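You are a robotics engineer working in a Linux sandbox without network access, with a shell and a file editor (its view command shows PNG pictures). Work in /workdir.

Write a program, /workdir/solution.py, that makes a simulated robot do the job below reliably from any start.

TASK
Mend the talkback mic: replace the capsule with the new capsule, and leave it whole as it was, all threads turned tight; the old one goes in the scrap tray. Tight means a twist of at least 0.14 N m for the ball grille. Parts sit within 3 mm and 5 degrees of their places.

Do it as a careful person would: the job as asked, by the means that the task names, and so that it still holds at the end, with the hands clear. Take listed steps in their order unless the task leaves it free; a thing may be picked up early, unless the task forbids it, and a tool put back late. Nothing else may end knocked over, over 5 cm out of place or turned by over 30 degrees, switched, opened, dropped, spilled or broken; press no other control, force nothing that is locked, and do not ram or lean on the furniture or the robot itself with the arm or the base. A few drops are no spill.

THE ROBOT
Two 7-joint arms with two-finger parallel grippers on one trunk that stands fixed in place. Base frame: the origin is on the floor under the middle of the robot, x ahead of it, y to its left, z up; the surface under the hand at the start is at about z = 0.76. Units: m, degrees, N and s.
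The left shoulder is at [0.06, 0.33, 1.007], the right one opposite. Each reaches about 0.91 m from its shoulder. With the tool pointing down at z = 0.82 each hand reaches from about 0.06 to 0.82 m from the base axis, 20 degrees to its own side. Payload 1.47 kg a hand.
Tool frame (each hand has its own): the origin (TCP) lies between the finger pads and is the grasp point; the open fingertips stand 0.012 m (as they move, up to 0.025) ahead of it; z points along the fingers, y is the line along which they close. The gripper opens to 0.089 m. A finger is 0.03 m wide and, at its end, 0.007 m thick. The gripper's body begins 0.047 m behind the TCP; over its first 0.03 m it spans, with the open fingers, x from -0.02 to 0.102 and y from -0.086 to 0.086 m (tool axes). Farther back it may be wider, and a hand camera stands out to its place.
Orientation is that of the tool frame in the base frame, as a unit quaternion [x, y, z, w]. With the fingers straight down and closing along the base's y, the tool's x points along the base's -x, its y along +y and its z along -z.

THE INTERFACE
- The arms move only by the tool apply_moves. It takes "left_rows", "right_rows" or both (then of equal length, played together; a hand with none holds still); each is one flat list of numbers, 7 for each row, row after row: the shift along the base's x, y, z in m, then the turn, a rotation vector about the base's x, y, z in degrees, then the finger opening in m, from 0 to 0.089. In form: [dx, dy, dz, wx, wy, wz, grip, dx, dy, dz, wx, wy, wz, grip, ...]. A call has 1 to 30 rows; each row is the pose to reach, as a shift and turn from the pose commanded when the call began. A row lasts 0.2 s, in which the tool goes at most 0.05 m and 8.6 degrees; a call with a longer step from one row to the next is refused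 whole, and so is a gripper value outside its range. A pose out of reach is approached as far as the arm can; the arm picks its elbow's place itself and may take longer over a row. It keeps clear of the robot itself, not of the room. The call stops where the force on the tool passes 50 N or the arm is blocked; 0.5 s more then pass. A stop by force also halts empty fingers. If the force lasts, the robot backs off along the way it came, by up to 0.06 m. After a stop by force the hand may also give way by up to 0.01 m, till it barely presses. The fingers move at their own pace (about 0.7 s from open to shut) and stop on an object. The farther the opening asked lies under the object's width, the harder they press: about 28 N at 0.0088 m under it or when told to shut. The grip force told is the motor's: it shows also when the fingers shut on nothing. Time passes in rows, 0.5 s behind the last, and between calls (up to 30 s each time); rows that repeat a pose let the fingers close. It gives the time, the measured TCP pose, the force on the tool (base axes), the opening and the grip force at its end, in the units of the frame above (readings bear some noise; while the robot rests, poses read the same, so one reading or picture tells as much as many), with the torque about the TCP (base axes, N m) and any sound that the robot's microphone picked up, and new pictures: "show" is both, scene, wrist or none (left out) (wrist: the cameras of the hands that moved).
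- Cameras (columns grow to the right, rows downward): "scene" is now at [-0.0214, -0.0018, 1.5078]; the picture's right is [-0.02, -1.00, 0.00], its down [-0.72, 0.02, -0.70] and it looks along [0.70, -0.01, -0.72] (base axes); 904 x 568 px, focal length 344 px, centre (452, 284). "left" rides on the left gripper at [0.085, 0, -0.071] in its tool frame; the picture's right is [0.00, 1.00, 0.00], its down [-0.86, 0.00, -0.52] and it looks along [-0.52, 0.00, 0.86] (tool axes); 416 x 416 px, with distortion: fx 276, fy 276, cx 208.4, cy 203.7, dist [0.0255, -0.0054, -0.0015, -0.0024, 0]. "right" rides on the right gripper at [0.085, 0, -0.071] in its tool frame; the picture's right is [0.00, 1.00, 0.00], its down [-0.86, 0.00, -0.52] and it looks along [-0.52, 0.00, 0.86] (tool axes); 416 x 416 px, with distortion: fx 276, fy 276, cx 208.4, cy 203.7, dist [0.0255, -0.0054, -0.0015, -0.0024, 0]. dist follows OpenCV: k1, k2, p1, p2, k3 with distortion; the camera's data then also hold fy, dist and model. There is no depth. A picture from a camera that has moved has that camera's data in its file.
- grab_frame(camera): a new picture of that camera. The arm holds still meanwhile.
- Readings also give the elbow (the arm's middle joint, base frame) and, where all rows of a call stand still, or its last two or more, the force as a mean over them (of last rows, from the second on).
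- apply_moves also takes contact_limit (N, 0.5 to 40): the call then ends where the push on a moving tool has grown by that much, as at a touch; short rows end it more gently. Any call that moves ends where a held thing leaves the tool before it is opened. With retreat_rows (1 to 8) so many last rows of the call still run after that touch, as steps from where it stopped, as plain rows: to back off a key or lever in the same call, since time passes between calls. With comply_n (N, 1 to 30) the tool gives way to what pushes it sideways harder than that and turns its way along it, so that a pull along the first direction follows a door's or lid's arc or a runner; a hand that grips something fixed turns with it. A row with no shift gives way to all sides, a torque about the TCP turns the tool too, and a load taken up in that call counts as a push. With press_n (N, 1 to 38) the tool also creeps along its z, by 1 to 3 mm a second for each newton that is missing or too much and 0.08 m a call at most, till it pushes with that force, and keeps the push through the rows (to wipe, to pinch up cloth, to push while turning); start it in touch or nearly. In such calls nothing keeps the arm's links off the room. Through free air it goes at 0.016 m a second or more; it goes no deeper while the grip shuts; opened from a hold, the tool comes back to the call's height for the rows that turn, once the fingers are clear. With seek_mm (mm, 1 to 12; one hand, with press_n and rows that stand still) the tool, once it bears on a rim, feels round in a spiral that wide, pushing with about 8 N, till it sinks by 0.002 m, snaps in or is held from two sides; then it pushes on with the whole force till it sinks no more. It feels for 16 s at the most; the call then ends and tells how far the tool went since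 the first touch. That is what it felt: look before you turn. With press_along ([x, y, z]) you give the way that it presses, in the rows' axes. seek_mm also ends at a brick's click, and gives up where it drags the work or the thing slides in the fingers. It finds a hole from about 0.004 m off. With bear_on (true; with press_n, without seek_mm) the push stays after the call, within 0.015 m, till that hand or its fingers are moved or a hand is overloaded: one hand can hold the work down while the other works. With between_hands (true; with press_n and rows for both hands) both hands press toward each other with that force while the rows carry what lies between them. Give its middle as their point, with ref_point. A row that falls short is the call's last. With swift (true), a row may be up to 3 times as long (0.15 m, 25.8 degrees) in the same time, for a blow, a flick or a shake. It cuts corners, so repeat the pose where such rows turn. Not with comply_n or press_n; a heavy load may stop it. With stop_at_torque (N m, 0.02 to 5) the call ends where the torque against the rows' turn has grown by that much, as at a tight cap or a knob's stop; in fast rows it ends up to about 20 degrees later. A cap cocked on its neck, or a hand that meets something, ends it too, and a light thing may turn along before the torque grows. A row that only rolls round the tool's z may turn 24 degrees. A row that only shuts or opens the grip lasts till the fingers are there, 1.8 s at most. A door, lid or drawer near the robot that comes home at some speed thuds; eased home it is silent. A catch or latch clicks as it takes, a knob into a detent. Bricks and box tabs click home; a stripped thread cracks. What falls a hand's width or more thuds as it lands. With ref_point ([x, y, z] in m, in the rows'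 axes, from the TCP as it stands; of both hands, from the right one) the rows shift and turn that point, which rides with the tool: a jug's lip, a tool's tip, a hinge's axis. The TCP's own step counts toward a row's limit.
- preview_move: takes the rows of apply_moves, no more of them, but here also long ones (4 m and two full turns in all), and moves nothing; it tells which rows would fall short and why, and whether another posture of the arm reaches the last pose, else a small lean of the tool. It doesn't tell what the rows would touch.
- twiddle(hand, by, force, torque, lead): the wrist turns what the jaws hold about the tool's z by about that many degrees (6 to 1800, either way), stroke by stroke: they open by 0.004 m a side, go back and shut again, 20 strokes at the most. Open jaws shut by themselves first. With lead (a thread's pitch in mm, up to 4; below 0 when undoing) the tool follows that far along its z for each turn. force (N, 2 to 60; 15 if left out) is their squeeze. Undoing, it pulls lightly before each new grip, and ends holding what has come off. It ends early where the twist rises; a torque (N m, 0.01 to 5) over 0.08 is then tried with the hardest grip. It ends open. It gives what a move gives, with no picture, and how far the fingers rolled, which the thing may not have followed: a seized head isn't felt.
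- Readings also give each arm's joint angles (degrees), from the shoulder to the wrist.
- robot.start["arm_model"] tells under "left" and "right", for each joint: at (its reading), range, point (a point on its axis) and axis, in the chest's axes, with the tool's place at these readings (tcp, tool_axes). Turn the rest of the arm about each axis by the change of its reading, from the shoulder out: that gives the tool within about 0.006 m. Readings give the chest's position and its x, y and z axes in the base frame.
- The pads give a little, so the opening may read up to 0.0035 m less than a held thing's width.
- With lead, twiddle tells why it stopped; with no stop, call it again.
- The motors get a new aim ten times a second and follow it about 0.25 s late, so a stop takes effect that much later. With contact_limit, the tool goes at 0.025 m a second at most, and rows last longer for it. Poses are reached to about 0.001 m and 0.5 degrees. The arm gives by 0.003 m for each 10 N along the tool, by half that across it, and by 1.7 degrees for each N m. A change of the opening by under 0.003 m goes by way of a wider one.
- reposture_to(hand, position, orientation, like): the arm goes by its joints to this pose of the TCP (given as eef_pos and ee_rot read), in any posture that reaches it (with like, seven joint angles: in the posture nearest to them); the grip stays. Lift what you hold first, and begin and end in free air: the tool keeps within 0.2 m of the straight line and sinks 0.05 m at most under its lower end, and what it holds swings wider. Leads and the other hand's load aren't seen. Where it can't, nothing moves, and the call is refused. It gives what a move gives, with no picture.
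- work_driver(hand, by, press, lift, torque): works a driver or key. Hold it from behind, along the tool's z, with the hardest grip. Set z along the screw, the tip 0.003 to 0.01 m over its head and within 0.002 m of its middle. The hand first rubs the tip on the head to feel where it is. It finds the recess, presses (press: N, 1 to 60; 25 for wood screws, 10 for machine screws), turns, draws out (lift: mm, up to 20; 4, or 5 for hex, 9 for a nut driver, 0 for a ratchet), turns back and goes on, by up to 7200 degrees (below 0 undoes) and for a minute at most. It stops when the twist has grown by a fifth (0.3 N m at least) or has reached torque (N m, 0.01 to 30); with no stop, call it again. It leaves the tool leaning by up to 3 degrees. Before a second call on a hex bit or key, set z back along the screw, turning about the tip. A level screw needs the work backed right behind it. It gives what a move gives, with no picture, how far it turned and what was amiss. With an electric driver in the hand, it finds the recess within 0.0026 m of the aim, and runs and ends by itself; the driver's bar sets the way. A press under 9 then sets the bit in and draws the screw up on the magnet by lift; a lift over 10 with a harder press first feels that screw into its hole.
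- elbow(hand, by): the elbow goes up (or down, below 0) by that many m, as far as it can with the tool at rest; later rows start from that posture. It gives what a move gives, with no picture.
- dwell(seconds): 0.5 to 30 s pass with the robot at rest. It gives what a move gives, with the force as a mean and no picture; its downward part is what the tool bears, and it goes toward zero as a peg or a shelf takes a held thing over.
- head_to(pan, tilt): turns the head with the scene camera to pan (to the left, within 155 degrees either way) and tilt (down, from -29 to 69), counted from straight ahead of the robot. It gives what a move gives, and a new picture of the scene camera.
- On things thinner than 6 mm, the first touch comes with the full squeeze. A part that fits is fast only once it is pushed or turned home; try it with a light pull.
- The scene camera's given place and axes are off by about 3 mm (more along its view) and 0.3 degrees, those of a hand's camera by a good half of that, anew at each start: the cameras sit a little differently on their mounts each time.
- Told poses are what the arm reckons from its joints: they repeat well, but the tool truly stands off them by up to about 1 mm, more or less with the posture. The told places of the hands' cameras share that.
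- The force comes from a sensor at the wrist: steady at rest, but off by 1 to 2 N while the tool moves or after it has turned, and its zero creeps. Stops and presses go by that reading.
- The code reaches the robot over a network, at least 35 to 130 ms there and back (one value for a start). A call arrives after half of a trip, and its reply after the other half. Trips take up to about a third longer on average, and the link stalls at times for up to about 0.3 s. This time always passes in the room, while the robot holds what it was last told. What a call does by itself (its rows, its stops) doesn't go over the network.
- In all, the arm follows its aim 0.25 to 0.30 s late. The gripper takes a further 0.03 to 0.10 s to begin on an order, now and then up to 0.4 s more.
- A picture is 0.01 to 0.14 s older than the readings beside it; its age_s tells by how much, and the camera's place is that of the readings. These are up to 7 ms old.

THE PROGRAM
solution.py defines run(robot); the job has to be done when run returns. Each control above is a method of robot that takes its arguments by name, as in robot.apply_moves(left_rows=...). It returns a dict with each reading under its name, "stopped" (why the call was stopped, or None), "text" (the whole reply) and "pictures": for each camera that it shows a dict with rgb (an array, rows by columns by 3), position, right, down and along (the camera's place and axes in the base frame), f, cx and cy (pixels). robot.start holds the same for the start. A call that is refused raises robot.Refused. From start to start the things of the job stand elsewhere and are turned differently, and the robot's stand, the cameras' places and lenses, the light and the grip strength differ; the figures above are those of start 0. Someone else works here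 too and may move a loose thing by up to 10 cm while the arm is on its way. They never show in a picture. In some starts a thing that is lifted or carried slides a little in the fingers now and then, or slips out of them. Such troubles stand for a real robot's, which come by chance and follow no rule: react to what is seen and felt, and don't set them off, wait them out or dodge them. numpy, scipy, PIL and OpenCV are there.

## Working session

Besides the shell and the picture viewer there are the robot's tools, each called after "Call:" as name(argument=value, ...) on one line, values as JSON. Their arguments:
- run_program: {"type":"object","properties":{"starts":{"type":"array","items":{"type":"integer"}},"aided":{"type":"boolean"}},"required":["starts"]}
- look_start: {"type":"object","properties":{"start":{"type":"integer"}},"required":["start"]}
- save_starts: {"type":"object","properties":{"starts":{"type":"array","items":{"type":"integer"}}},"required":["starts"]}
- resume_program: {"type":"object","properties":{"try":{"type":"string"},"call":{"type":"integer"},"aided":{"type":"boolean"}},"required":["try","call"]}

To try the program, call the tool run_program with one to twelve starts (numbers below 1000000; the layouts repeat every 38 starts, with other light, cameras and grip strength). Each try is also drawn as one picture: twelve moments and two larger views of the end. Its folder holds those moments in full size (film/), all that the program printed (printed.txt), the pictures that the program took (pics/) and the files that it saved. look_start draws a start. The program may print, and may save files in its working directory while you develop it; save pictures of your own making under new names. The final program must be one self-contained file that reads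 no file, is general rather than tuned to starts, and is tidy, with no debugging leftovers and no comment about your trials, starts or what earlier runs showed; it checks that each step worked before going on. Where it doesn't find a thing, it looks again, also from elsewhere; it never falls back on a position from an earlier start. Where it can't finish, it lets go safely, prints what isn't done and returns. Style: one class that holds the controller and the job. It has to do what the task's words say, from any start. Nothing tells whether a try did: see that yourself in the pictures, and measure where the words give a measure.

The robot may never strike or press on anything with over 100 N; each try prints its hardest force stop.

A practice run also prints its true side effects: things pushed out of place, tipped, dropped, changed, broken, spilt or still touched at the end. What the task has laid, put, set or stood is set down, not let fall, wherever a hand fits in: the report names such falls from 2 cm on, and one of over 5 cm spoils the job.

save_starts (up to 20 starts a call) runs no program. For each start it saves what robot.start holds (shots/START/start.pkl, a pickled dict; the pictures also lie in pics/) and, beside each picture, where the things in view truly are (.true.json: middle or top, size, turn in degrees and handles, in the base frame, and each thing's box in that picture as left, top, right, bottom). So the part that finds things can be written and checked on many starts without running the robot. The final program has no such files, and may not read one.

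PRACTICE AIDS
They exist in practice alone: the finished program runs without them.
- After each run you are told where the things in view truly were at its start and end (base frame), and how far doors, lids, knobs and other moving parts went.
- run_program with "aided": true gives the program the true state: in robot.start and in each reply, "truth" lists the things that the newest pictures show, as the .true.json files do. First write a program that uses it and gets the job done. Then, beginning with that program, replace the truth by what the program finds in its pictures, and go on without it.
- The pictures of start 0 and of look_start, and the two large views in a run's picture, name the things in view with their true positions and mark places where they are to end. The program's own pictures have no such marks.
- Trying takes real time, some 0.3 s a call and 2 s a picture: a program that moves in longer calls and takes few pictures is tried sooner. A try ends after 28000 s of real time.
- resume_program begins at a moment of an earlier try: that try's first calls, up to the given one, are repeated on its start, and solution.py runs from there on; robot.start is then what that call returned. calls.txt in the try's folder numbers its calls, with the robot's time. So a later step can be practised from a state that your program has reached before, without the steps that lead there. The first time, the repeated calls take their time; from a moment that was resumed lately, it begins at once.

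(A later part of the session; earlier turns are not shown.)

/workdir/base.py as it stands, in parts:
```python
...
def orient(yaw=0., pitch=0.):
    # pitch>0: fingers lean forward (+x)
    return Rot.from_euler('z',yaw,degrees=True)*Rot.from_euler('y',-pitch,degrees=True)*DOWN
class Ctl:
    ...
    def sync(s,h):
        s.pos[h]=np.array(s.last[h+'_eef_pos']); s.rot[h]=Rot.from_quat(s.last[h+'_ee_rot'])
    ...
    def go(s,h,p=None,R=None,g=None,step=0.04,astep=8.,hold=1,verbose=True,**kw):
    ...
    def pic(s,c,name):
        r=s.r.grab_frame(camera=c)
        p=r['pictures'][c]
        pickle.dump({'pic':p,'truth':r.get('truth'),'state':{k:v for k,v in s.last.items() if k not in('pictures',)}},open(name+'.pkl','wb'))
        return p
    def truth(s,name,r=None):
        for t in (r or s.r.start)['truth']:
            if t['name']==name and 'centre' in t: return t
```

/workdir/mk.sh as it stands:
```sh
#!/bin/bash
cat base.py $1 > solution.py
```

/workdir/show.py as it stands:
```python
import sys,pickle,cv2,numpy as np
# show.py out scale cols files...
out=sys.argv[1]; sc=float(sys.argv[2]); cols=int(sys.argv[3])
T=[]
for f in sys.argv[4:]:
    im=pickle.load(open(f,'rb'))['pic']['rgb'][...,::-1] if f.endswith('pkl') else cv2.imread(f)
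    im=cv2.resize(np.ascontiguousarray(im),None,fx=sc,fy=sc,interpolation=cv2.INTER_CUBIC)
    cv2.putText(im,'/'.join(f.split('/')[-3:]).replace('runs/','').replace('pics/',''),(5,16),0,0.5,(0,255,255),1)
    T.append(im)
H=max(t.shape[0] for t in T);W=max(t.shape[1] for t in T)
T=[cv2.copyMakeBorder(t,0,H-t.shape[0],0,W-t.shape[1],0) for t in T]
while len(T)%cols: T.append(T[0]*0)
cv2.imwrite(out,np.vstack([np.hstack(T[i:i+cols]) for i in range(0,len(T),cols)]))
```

View /workdir/v/a.png

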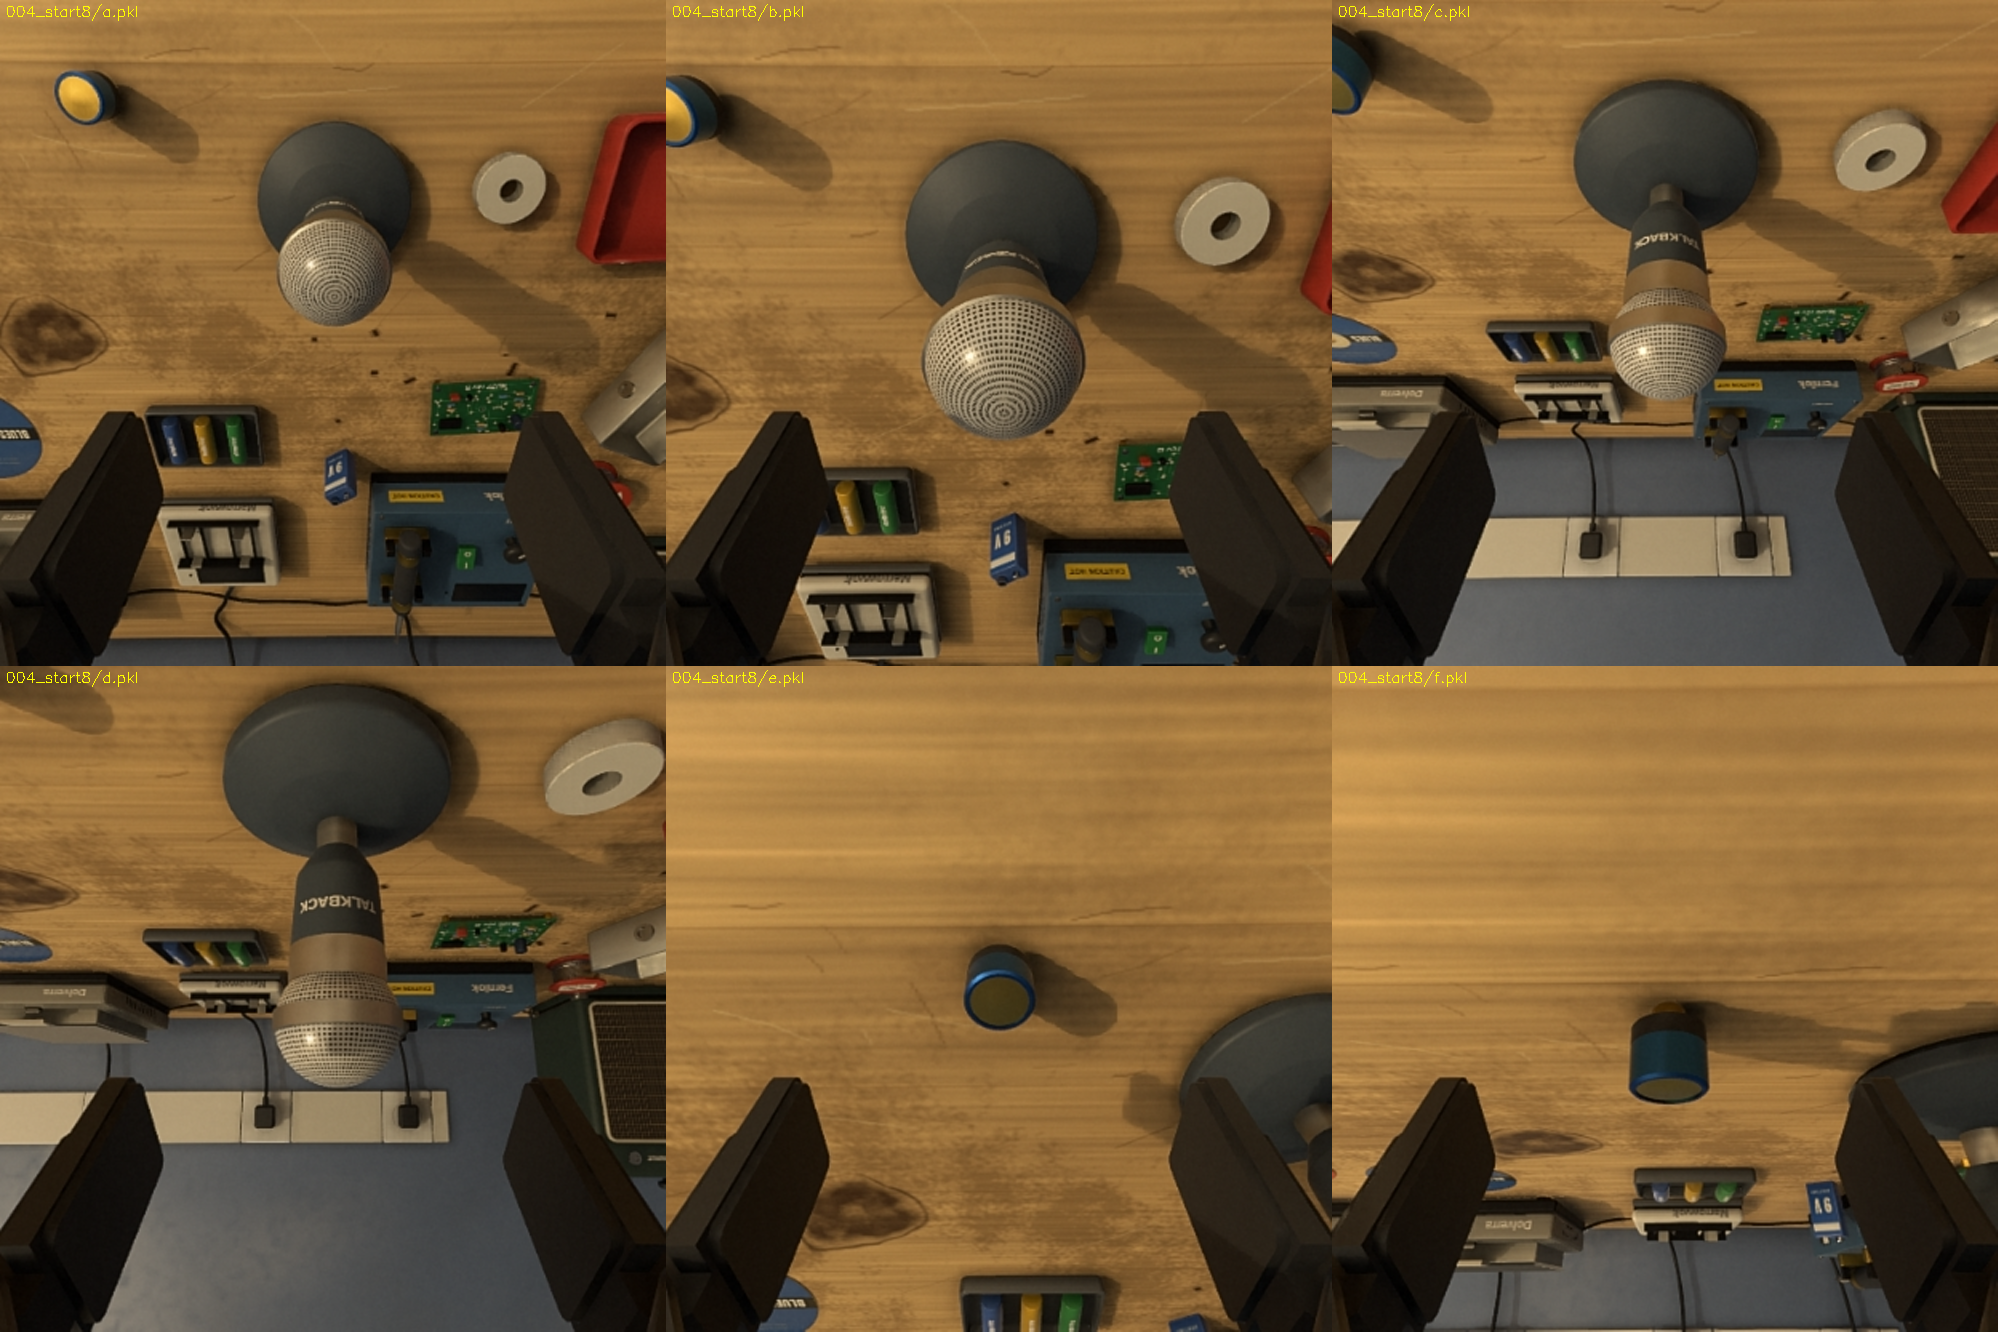

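```bash
cd /workdir; cat > e2.py <<'E'
def run(robot):
    c=Ctl(robot)
    m=np.array(c.truth('ball grille')['centre']); n=np.array(c.truth('new capsule')['centre'])
    c.go('right',[m[0]-0.0,m[1],1.0],orient(-90))
    c.go('right',[m[0],m[1],0.874],step=0.02)
    c.go('left',[m[0]-0.12,m[1]+0.2,0.95],orient(-45,45))
    c.pic('left','a')
    c.pic('right','b')
    c.go('right',g=0.045)
    print(c.last['text'])
    for i in range(4):
        r=robot.twiddle(hand='right',by=-360,force=20,torque=0.6,lead=-1.0)
        c.last=r
        print(r['text'].split('\n')[0:1],[l for l in r['text'].split('\n') if not l.startswith(('left','chest','head'))])
        c.pic('left','c%d'%i)
        r=robot.grab_frame(camera='right')
        print([t for t in r['truth'] if t['name'] in('ball grille','talkback microphone','capsule')])
E
./mk.sh e2.py
```

```text
(no output)
```

Call:
run_program(starts=[8], aided=true)

```text
start 8: the program ran to its end; ended at 141 s after 18 calls; force stops 0; side effects: grille is still touched; picture: runs/005_start8/film.png
truly, at the start (base frame, m): new capsule middle [0.571, -0.319, 0.775], turned 138.0 degrees; ball grille middle [0.635, -0.18, 0.874], turned -90.0 degrees; scrap tray top [0.625, 0.045, 0.764], turned -88.0 degrees; talkback microphone middle [0.635, -0.18, 0.808], turned -90.0 degrees
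truly, at the end (base frame, m): new capsule middle [0.571, -0.319, 0.775], turned 138.0 degrees; ball grille middle [0.634, -0.178, 0.883], turned -107.0 degrees; scrap tray top [0.625, 0.045, 0.764], turned -88.0 degrees; talkback microphone middle [0.635, -0.178, 0.808], turned 61.0 degrees; capsule holder middle [0.625, -0.065, 0.766], turned -90.0 degrees; scrap tray middle [0.625, 0.045, 0.772], turned -88.0 degrees; pedal circuit board middle [0.815, -0.05, 0.77], turned -86.0 degrees; rechargeable cell middle [0.85, -0.27, 0.771], turned -90.0 degrees; block battery middle [0.885, -0.175, 0.784], turned -55.0 degrees; rechargeable cell middle [0.85, -0.298, 0.771], turned -90.0 degrees; cell tray middle [0.85, -0.298, 0.766], turned -90.0 degrees; rechargeable cell middle [0.85, -0.326, 0.771], turned -90.0 degrees; tool drawer middle [0.48, 0.035, 0.623], slid to 0.0 (shut 0.0, open 0.32); open pedal shell middle [0.79, 0.095, 0.778], turned -114.0 degrees; cordless soldering iron middle [0.995, -0.115, 0.832], turned -90.0 degrees; heat knob middle [0.94, -0.015, 0.822], turned to 0.0 degrees (shut 0.0, open 270.0)
truly, parts that move: heat knob turns from 0 (shut) to 270 (open) degrees: 0 at the start, 0 to 0 on the way, 0 at the end; left spring contact slides from 0 (shut) to 5 (open) mm: -0 at the start, -0 to -0 on the way, -0 at the end; tool drawer slides from 0 (shut) to 320 (open) mm: 0 at the start, 0 to 0 on the way, 0 at the end
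'name': 'ball grille', 'centre': [0.635, -0.18, 0.875], 'size': [0.053, 0.053, 0.052], 'yaw': -90.0, 'tilt': 0, 'foot_top_z': [0.849, 0.901]}, {'name': 'talkback microphone', 'centre': [0.635, -0.18, 0.808], 'size': [0.102, 0.102, 0.096], 'yaw': -90.0, 'tilt': 0, 'foot_top_z': [0.76, 0.856]}]
['t: 75.6'] ['t: 75.6', 'right_eef_pos: [0.6355, -0.1795, 0.8761]', 'right_ee_rot: [0.708, 0.706, -0.003, 0.004]', 'right_wrist_force: [-0.1, 1.5, 1.3]', 'right_mean force: [-0.12, 1.31, 1.12]', 'right_torque: [-0.2, 0.01, 0.0]', 'right_width: 0.0647', 'right_gripper_force: 0.1', 'right_joint angles: [17.0, 28.8, -2.6, 93.2, 0.8, 58.0, -75.7]', 'right_elbow: [0.24, -0.2781, 1.238]', 'fingers rolled: -360.0', 'strokes: 3']
[{'name': 'ball grille', 'centre': [0.635, -0.18, 0.876], 'size': [0.053, 0.053, 0.052], 'yaw': -90.0, 'tilt': 0, 'foot_top_z': [0.85, 0.902]}, {'name': 'talkback microphone', 'centre': [0.635, -0.18, 0.808], 'size': [0.102, 0.102, 0.096], 'yaw': -90.0, 'tilt': 0, 'foot_top_z': [0.76, 0.856]}]
['t: 108.3'] ['t: 108.3', 'right_eef_pos: [0.635, -0.1791, 0.8823]', 'right_ee_rot: [0.704, 0.71, -0.001, 0.008]', 'right_wrist_force: [0.1, 1.7, 0.7]', 'right_torque: [-0.22, 0.04, -0.01]', 'right_width: 0.0519', 'right_gripper_force: 28.3', 'right_joint angles: [9.8, 28.2, 6.3, 93.3, -4.5, 58.4, -72.8]', 'right_elbow: [0.2408, -0.2929, 1.2412]', 'fingers rolled: -360.0', 'strokes: 4', 'stopped: it has come off its thread and is still held']
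[{'name': 'ball grille', 'centre': [0.635, -0.18, 0.882], 'size': [0.053, 0.053, 0.052], 'yaw': -89.0, 'tilt': 0, 'foot_top_z': [0.856, 0.908]}, {'name': 'talkback microphone', 'centre': [0.635, -0.18, 0.808], 'size': [0.102, 0.102, 0.096], 'yaw': -90.0, 'tilt': 0, 'foot_top_z': [0.76, 0.856]}]
['t: 140.7'] ['t: 140.7', 'right_eef_pos: [0.634, -0.1781, 0.8884]', 'right_ee_rot: [0.704, 0.71, 0.004, 0.011]', 'right_wrist_force: [-0.2, 1.6, 0.8]', 'right_torque: [-0.22, 0.0, -0.01]', 'right_width: 0.0508', 'right_gripper_force: 27.6', 'right_joint angles: [5.8, 27.5, 11.3, 93.8, -7.2, 58.3, -71.0]', 'right_elbow: [0.2392, -0.302, 1.243]', 'fingers rolled: -360.0', 'strokes: 4', 'stopped: it has come off its thread and is still held']
[{'name': 'ball grille', 'centre': [0.634, -0.178, 0.883], 'size': [0.053, 0.053, 0.052], 'yaw': -107.0, 'tilt': 1, 'foot_top_z': [0.856, 0.91]}, {'name': 'talkback microphone', 'centre': [0.635, -0.178, 0.808], 'size': [0.102, 0.102, 0.096], 'yaw': 61.0, 'tilt': 0, 'foot_top_z': [0.76, 0.856]}]
```

```bash
cd /workdir; cat runs/005_start8/printed.txt | cut -c1-700; cat runs/005_start8/calls.txt;  python3 show.py v/a.png 1.6 3 runs/005_start8/*.pkl
```

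```text
go right t 3.2 p [0.6348, -0.1804, 0.9997] q [0.707, 0.707, -0.002, -0.001] F [-0.1, 1.6, 1.1] T [-0.22, 0.02, -0.01] w 0.0887 g 0.1 J [49.9, 32.6, -50.1, 78.5, 24.7, 80.5, -89.8] stop None
go right t 5.4 p [0.635, -0.1797, 0.8737] q [0.706, 0.708, -0.002, -0.001] F [0.1, 1.2, 1.2] T [-0.16, 0.05, 0.0] w 0.0887 g 0.1 J [50.5, 38.1, -46.3, 91.8, 29.9, 63.5, -93.7] stop None
go left t 8.0 p [0.5145, 0.0199, 0.9498] q [0.355, 0.854, -0.146, 0.351] F [-1.1, -3.3, 1.2] T [0.41, -0.06, 0.28] w 0.0887 g 0.0 J [126.2, -12.7, -97.4, 140.9, -24.1, -5.6, -176.5] stop None
go right t 9.5 p [0.635, -0.1799, 0.874] q [0.706, 0.708, -0.002, -0.001] F [0.1, 1.2, 1.3] T [-0.16, 0.05, -0.01] w 0.0519 g 27.4 J [50.5, 38.1, -46.4, 91.8, 29.9, 63.4, -93.7] stop None
t: 9.5
left_eef_pos: [0.5145, 0.0201, 0.9497]
left_ee_rot: [0.355, 0.854, -0.146, 0.351]
left_wrist_force: [-1.3, -3.4, 1.3]
left_mean force: [-1.23, -3.41, 1.39]
left_torque: [0.43, -0.08, 0.29]
left_width: 0.0887
left_gripper_force: 0.1
left_joint angles: [126.2, -12.7, -97.4, 140.9, -24.1, -5.6, -176.5]
left_elbow: [0.1438, 0.3561, 1.291]
right_eef_pos: [0.635, -0.1799, 0.874]
right_ee_rot: [0.706, 0.708, -0.002, -0.001]
right_wrist_force: [0.1, 1.2, 1.3]
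right_mean force: [0.18, 1.26, 1.4]
right_torque: [-0.16, 0.05, -0.01]
right_width: 0.0519
right_gripper_force: 27.4
right_joint angles: [50.5, 38.1, -46.4, 91.8, 29.9, 63.4, -93.7]
right_elbow: [0.2218, -0.1929, 1.2149]
right joints allow a turn about the tool's z of: [280.0, -90.0]
chest position: [-0.0, -0.0001, 1.0071]
chest axes: [[1.0, 0.0, 0.0], [0.0, 1.0, 0.0], [0.0, 0.0, 1.0]]
head pan, tilt: [-4.3, 48.9]
['t: 43.1'] ['t: 43.1', 'right_eef_pos: [0.6352, -0.1792, 0.875]', 'right_ee_rot: [0.706, 0.708, -0.003, -0.001]', 'right_wrist_force: [0.3, 1.4, 1.5]', 'right_mean force: [0.13, 1.19, 1.42]', 'right_torque: [-0.18, 0.08, -0.01]', 'right_width: 0.0647', 'right_gripper_force: 0.1', 'right_joint angles: [29.7, 30.4, -18.5, 92.6, 10.7, 59.1, -82.1]', 'right_elbow: [0.234, -0.25, 1.2349]', 'fingers rolled: -360.0', 'strokes: 3']
[{'name': 'ball grille', 'centre': [0.635, -0.18, 0.875], 'size': [0.053, 0.053, 0.052], 'yaw': -90.0, 'tilt': 0, 'foot_top_z': [0.849, 0.901]}, {'name': 'talkback microphone', 'centre': [0.635, -0.18, 0.808], 'size': [0.102, 0.102, 0.096], 'yaw': -90.0, 'tilt': 0, 'foot_top_z': [0.76, 0.856]}]
['t: 75.6'] ['t: 75.6', 'right_eef_pos: [0.6355, -0.1795, 0.8761]', 'right_ee_rot: [0.708, 0.706, -0.003, 0.004]', 'right_wrist_force: [-0.1, 1.5, 1.3]', 'right_mean force: [-0.12, 1.31, 1.12]', 'right_torque: [-0.2, 0.01, 0.0]', 'right_width: 0.0647', 'right_gripper_force: 0.1', 'right_joint angles: [17.0, 28.8, -2.6, 93.2, 0.8, 58.0, -75.7]', 'right_elbow: [0.24, -0.2781, 1.238]', 'fingers rolled: -360.0', 'strokes: 3']
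[{'name': 'ball grille', 'centre': [0.635, -0.18, 0.876], 'size': [0.053, 0.053, 0.052], 'yaw': -90.0, 'tilt': 0, 'foot_top_z': [0.85, 0.902]}, {'name': 'talkback microphone', 'centre': [0.635, -0.18, 0.808], 'size': [0.102, 0.102, 0.096], 'yaw': -90.0, 'tilt': 0, 'foot_top_z': [0.76, 0.856]}]
['t: 108.3'] ['t: 108.3', 'right_eef_pos: [0.635, -0.1791, 0.8823]', 'right_ee_rot: [0.704, 0.71, -0.001, 0.008]', 'right_wrist_force: [0.1, 1.7, 0.7]', 'right_torque: [-0.22, 0.04, -0.01]', 'right_width: 0.0519', 'right_gripper_force: 28.3', 'right_joint angles: [9.8, 28.2, 6.3, 93.3, -4.5, 58.4, -72.8]', 'right_elbow: [0.2408, -0.2929, 1.2412]', 'fingers rolled: -360.0', 'strokes: 4', 'stopped: it has come off its thread and is still held']
[{'name': 'ball grille', 'centre': [0.635, -0.18, 0.882], 'size': [0.053, 0.053, 0.052], 'yaw': -89.0, 'tilt': 0, 'foot_top_z': [0.856, 0.908]}, {'name': 'talkback microphone', 'centre': [0.635, -0.18, 0.808], 'size': [0.102, 0.102, 0.096], 'yaw': -90.0, 'tilt': 0, 'foot_top_z': [0.76, 0.856]}]
['t: 140.7'] ['t: 140.7', 'right_eef_pos: [0.634, -0.1781, 0.8884]', 'right_ee_rot: [0.704, 0.71, 0.004, 0.011]', 'right_wrist_force: [-0.2, 1.6, 0.8]', 'right_torque: [-0.22, 0.0, -0.01]', 'right_width: 0.0508', 'right_gripper_force: 27.6', 'right_joint angles: [5.8, 27.5, 11.3, 93.8, -7.2, 58.3, -71.0]', 'right_elbow: [0.2392, -0.302, 1.243]', 'fingers rolled: -360.0', 'strokes: 4', 'stopped: it has come off its thread and is still held']
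[{'name': 'ball grille', 'centre': [0.634, -0.178, 0.883], 'size': [0.053, 0.053, 0.052], 'yaw': -107.0, 'tilt': 1, 'foot_top_z': [0.856, 0.91]}, {'name': 'talkback microphone', 'centre': [0.635, -0.178, 0.808], 'size': [0.102, 0.102, 0.096], 'yaw': 61.0, 'tilt': 0, 'foot_top_z': [0.76, 0.856]}]
1 3.2 s apply_moves
2 5.4 s apply_moves
3 8.0 s apply_moves
4 8.1 s grab_frame
5 8.1 s grab_frame
6 9.5 s apply_moves
7 43.1 s twiddle
8 43.1 s grab_frame
9 43.2 s grab_frame
10 75.6 s twiddle
11 75.7 s grab_frame
12 75.7 s grab_frame
13 108.3 s twiddle
14 108.3 s grab_frame
15 108.4 s grab_frame
16 140.7 s twiddle
17 140.8 s grab_frame
18 140.8 s grab_frame
```

View /workdir/v/a.png

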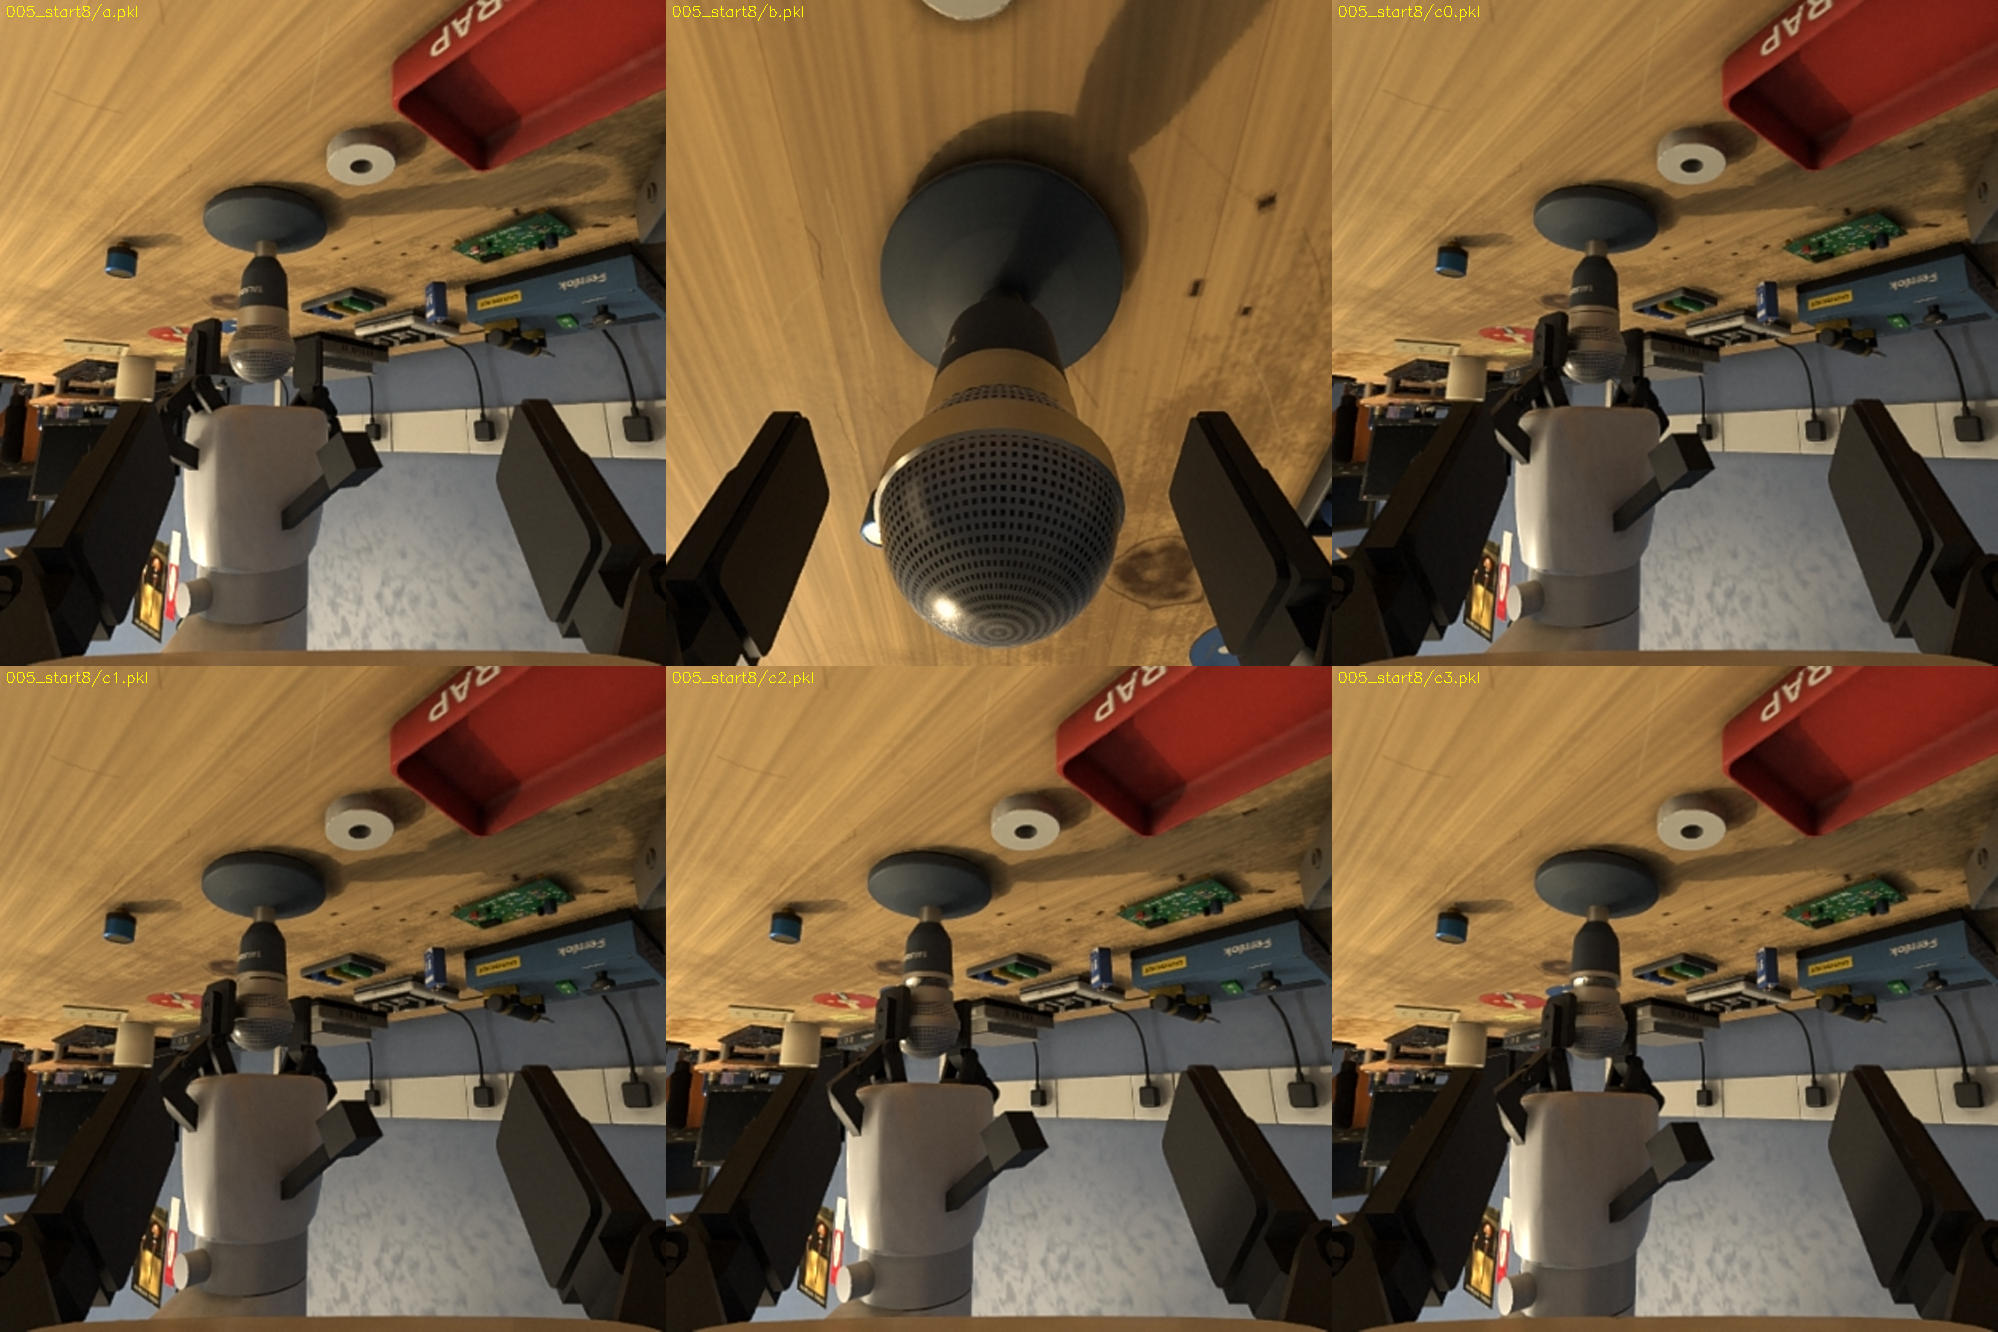

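View /workdir/runs/005_start8/film.png

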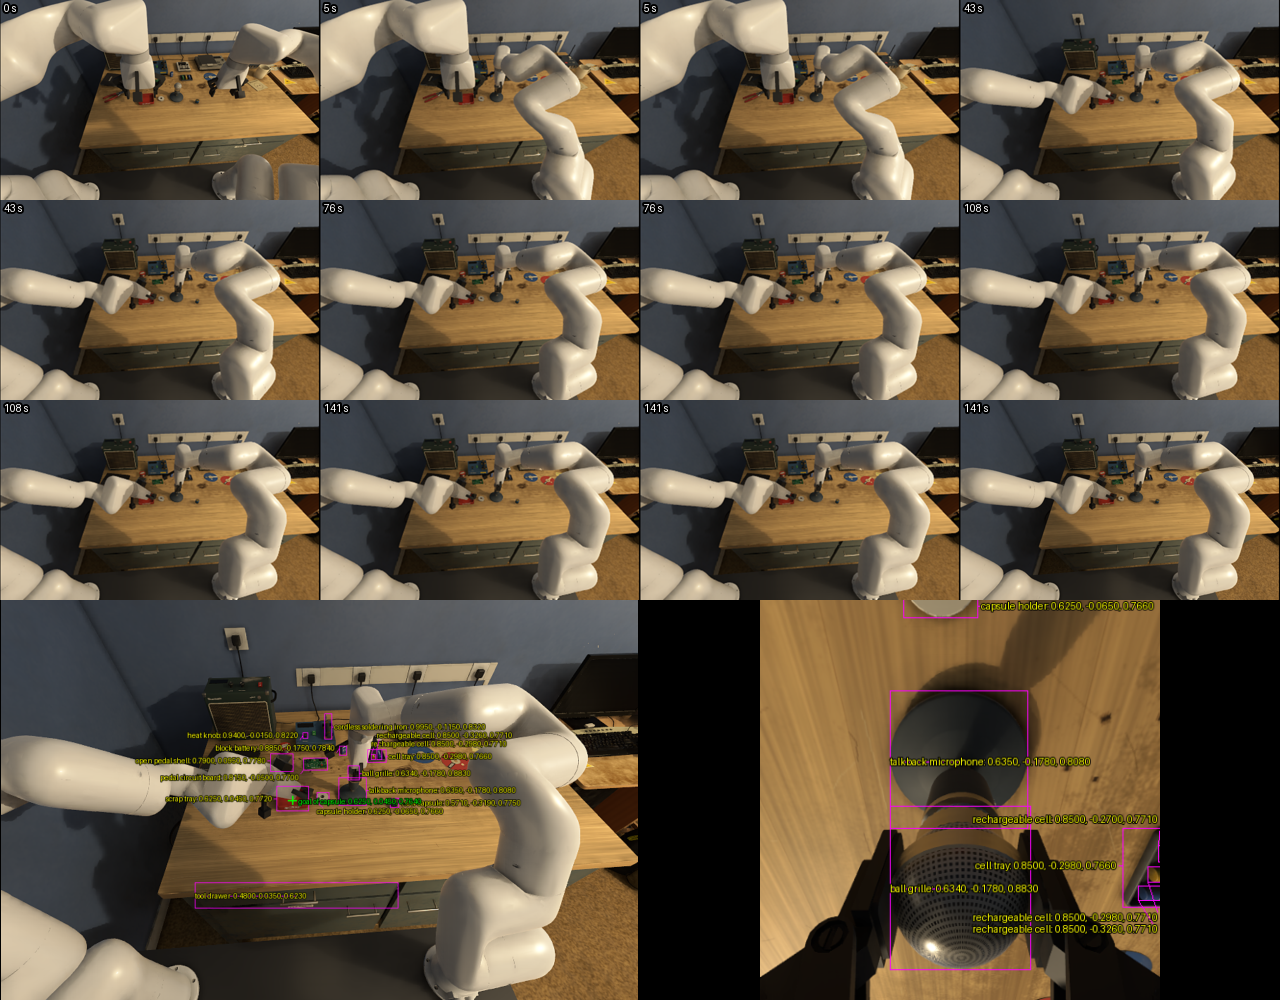

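```bash
cd /workdir; cat > e3.py <<'E'
def short(r): return [l for l in r['text'].split('\n') if not l.startswith(('chest','head')) and 'elbow' not in l]
def tr(robot,cam):
    r=robot.grab_frame(camera=cam)
    for t in r['truth']:
        if t['name'] in('ball grille','talkback microphone','capsule','new capsule') or 'capsule' in t['name']: print('   ',t)
def run(robot):
    c=Ctl(robot)
    c.last=robot.dwell(seconds=0.5); c.sync('left'); c.sync('right')
    c.grip['right']=0.04
    m=np.array([0.635,-0.18])
    c.go('right',c.pos['right']+[0,0,0.05],step=0.005)
    c.pic('left','a'); tr(robot,'left')
    c.go('right',[0.55,-0.42,0.98])
    c.go('left',[m[0]-0.06,m[1]+0.06,0.91],orient(-45,45))
    c.pic('left','b'); tr(robot,'left')
    c.go('left',[m[0]-0.02,m[1]+0.02,0.96],orient(-0,0))
    c.go('left',[m[0],m[1],0.90],orient(-0,0))
    c.pic('left','c'); tr(robot,'left')
    c.pic('right','d')
    c.go('left',[m[0],m[1],0.95],orient(90,0))
    c.go('left',[m[0],m[1],0.90],orient(90,0))
    c.pic('left','e'); tr(robot,'left')
    c.pic('scene','f')
E
./mk.sh e3.py; sed -i 's/s.last\[h+._eef_pos.\]) for h in(.left.,.right.)}/s.last.get(h+"_eef_pos",[0,0,0])) for h in("left","right")}/; s/Rot.from_quat(s.last\[h+._ee_rot.\]) for h in/Rot.from_quat(s.last.get(h+"_ee_rot",[0,1,0,0])) for h in/; s/min(0.089,s.last\[h+._width.\])/min(0.089,s.last.get(h+"_width",0.089))/' base.py; ./mk.sh e3.py; head -16 base.py
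```

```text
import numpy as np, cv2, pickle
from scipy.spatial.transform import Rotation as Rot
DOWN = Rot.from_quat([0,1,0,0])
def orient(yaw=0., pitch=0.):
    # pitch>0: fingers lean forward (+x)
    return Rot.from_euler('z',yaw,degrees=True)*Rot.from_euler('y',-pitch,degrees=True)*DOWN
class Ctl:
    def __init__(s, robot):
        s.r=robot; s.last=robot.start; s.n=0
        s.pos={h:np.array(s.last.get(h+"_eef_pos",[0,0,0])) for h in("left","right")}
        s.rot={h:Rot.from_quat(s.last.get(h+"_ee_rot",[0,1,0,0])) for h in('left','right')}
        s.grip={h:min(0.089,s.last.get(h+"_width",0.089)) for h in('left','right')}
    def sync(s,h):
        s.pos[h]=np.array(s.last[h+'_eef_pos']); s.rot[h]=Rot.from_quat(s.last[h+'_ee_rot'])
    def rep(s,h,tag=''):
        l=s.last
```

Call:
resume_program(try="runs/005_start8", call=13, aided=true)

```text
start 8: the program ran to its end; ended at 122 s after 18 calls; force stops 0; side effects: grille is still touched; picture: runs/006_start8/film.png
truly, at the start (base frame, m): new capsule middle [0.571, -0.319, 0.775], turned 138.0 degrees; ball grille middle [0.635, -0.18, 0.874], turned -90.0 degrees; scrap tray top [0.625, 0.045, 0.764], turned -88.0 degrees; talkback microphone middle [0.635, -0.18, 0.808], turned -90.0 degrees
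truly, at the end (base frame, m): new capsule middle [0.571, -0.319, 0.775], turned 138.0 degrees; ball grille middle [0.55, -0.42, 0.973], turned -85.0 degrees; capsule middle [0.635, -0.18, 0.863], turned -90.0 degrees; scrap tray top [0.625, 0.045, 0.764], turned -88.0 degrees; talkback microphone middle [0.635, -0.18, 0.808], turned -90.0 degrees; capsule holder middle [0.625, -0.065, 0.766], turned -90.0 degrees; scrap tray middle [0.625, 0.045, 0.772], turned -88.0 degrees; pedal circuit board middle [0.815, -0.05, 0.77], turned -86.0 degrees; rechargeable cell middle [0.85, -0.27, 0.771], turned -90.0 degrees; block battery middle [0.885, -0.175, 0.784], turned -55.0 degrees; rechargeable cell middle [0.85, -0.298, 0.771], turned -90.0 degrees; open pedal shell middle [0.79, 0.095, 0.778], turned -114.0 degrees; cell tray middle [0.85, -0.298, 0.766], turned -90.0 degrees; tool drawer middle [0.48, 0.035, 0.623], slid to 0.0 (shut 0.0, open 0.32); rechargeable cell middle [0.85, -0.326, 0.771], turned -90.0 degrees; heat knob middle [0.94, -0.015, 0.822], turned to 0.0 degrees (shut 0.0, open 270.0)
truly, parts that move: heat knob turns from 0 (shut) to 270 (open) degrees: 0 at the start, 0 to 0 on the way, 0 at the end; left spring contact slides from 0 (shut) to 5 (open) mm: -0 at the start, -0 to -0 on the way, -0 at the end; tool drawer slides from 0 (shut) to 320 (open) mm: 0 at the start, 0 to 0 on the way, 0 at the end
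5, -0.18, 0.808], 'size': [0.102, 0.102, 0.096], 'yaw': -90.0, 'tilt': 0, 'foot_top_z': [0.76, 0.856]}
    {'name': 'capsule holder', 'centre': [0.625, -0.065, 0.766], 'size': [0.044, 0.042, 0.012], 'yaw': -90.0, 'tilt': 0, 'foot_top_z': [0.76, 0.772]}
go left t 118.4 p [0.5933, -0.1393, 0.9338] q [0.193, 0.959, -0.079, 0.19] F [-0.9, -1.2, 1.2] T [0.19, -0.08, 0.07] w 0.0887 g 0.1 J [175.4, -71.3, -91.2, 79.9, -87.5, 74.4, -125.4] stop None
go left t 119.2 p [0.5952, -0.1389, 0.9319] q [0.188, 0.96, -0.078, 0.192] F [-1.0, -1.4, 0.7] T [0.19, -0.11, 0.08] w 0.0887 g 0.0 J [175.6, -71.3, -91.5, 79.7, -87.7, 74.3, -124.9] stop None
    {'name': 'new capsule', 'centre': [0.571, -0.319, 0.775], 'size': [0.026, 0.026, 0.031], 'yaw': 138.0, 'tilt': 0, 'foot_top_z': [0.76, 0.791]}
    {'name': 'ball grille', 'centre': [0.55, -0.42, 0.973], 'size': [0.053, 0.053, 0.052], 'yaw': -85.0, 'tilt': 1, 'foot_top_z': [0.947, 1.0]}
    {'name': 'capsule', 'centre': [0.635, -0.18, 0.863], 'size': [0.026, 0.026, 0.031], 'yaw': -90.0, 'tilt': 0, 'foot_top_z': [0.847, 0.878]}
    {'name': 'talkback microphone', 'centre': [0.635, -0.18, 0.808], 'size': [0.102, 0.102, 0.096], 'yaw': -90.0, 'tilt': 0, 'foot_top_z': [0.76, 0.856]}
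    {'name': 'capsule holder', 'centre': [0.625, -0.065, 0.766], 'size': [0.044, 0.042, 0.012], 'yaw': -90.0, 'tilt': 0, 'foot_top_z': [0.76, 0.772]}
go left t 120.1 p [0.5961, -0.1378, 0.9326] q [0.18, 0.962, -0.076, 0.192] F [-0.8, -1.2, 0.7] T [0.17, -0.09, 0.06] w 0.0887 g 0.2 J [175.7, -71.1, -91.7, 79.5, -87.7, 74.6, -124.0] stop None
go left t 121.5 p [0.5963, -0.1375, 0.8819] q [0.18, 0.961, -0.077, 0.193] F [-0.8, -1.2, 0.4] T [0.16, -0.1, 0.07] w 0.0887 g 0.0 J [174.8, -74.1, -95.3, 82.5, -90.9, 70.1, -121.7] stop None
    {'name': 'new capsule', 'centre': [0.571, -0.319, 0.775], 'size': [0.026, 0.026, 0.031], 'yaw': 138.0, 'tilt': 0, 'foot_top_z': [0.76, 0.791]}
    {'name': 'ball grille', 'centre': [0.55, -0.42, 0.973], 'size': [0.053, 0.053, 0.052], 'yaw': -85.0, 'tilt': 1, 'foot_top_z': [0.947, 1.0]}
    {'name': 'capsule', 'centre': [0.635, -0.18, 0.863], 'size': [0.026, 0.026, 0.031], 'yaw': -90.0, 'tilt': 0, 'foot_top_z': [0.847, 0.878]}
    {'name': 'talkback microphone', 'centre': [0.635, -0.18, 0.808], 'size': [0.102, 0.102, 0.096], 'yaw': -90.0, 'tilt': 0, 'foot_top_z': [0.76, 0.856]}
    {'name': 'capsule holder', 'centre': [0.625, -0.065, 0.766], 'size': [0.044, 0.042, 0.012], 'yaw': -90.0, 'tilt': 0, 'foot_top_z': [0.76, 0.772]}
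```

```bash
cd /workdir; grep -v "^    " runs/006_start8/printed.txt | cut -c1-700;  python3 show.py v/a.png 1.6 3 runs/006_start8/[a-e].pkl
```

```text
go right t 112.3 p [0.6358, -0.1791, 0.9331] q [0.704, 0.71, -0.001, 0.008] F [0.3, 1.6, 1.0] T [-0.22, 0.07, -0.01] w 0.0519 g 28.1 J [9.6, 25.7, 6.7, 88.6, -4.1, 65.6, -73.2] stop None
go right t 114.7 p [0.5503, -0.4198, 0.9802] q [0.704, 0.71, -0.001, 0.007] F [0.2, 1.4, 0.7] T [-0.19, 0.05, -0.01] w 0.0519 g 27.9 J [-8.2, 4.6, -1.9, 109.5, -0.5, 65.4, -100.5] stop None
go left t 116.7 p [0.575, -0.1201, 0.9102] q [0.353, 0.854, -0.145, 0.353] F [-1.4, -2.8, 1.6] T [0.4, -0.05, 0.26] w 0.0887 g 0.0 J [175.4, -38.7, -133.2, 104.3, -83.2, 12.6, -123.1] stop None
go left t 118.4 p [0.5933, -0.1393, 0.9338] q [0.193, 0.959, -0.079, 0.19] F [-0.9, -1.2, 1.2] T [0.19, -0.08, 0.07] w 0.0887 g 0.1 J [175.4, -71.3, -91.2, 79.9, -87.5, 74.4, -125.4] stop None
go left t 119.2 p [0.5952, -0.1389, 0.9319] q [0.188, 0.96, -0.078, 0.192] F [-1.0, -1.4, 0.7] T [0.19, -0.11, 0.08] w 0.0887 g 0.0 J [175.6, -71.3, -91.5, 79.7, -87.7, 74.3, -124.9] stop None
go left t 120.1 p [0.5961, -0.1378, 0.9326] q [0.18, 0.962, -0.076, 0.192] F [-0.8, -1.2, 0.7] T [0.17, -0.09, 0.06] w 0.0887 g 0.2 J [175.7, -71.1, -91.7, 79.5, -87.7, 74.6, -124.0] stop None
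go left t 121.5 p [0.5963, -0.1375, 0.8819] q [0.18, 0.961, -0.077, 0.193] F [-0.8, -1.2, 0.4] T [0.16, -0.1, 0.07] w 0.0887 g 0.0 J [174.8, -74.1, -95.3, 82.5, -90.9, 70.1, -121.7] stop None
```

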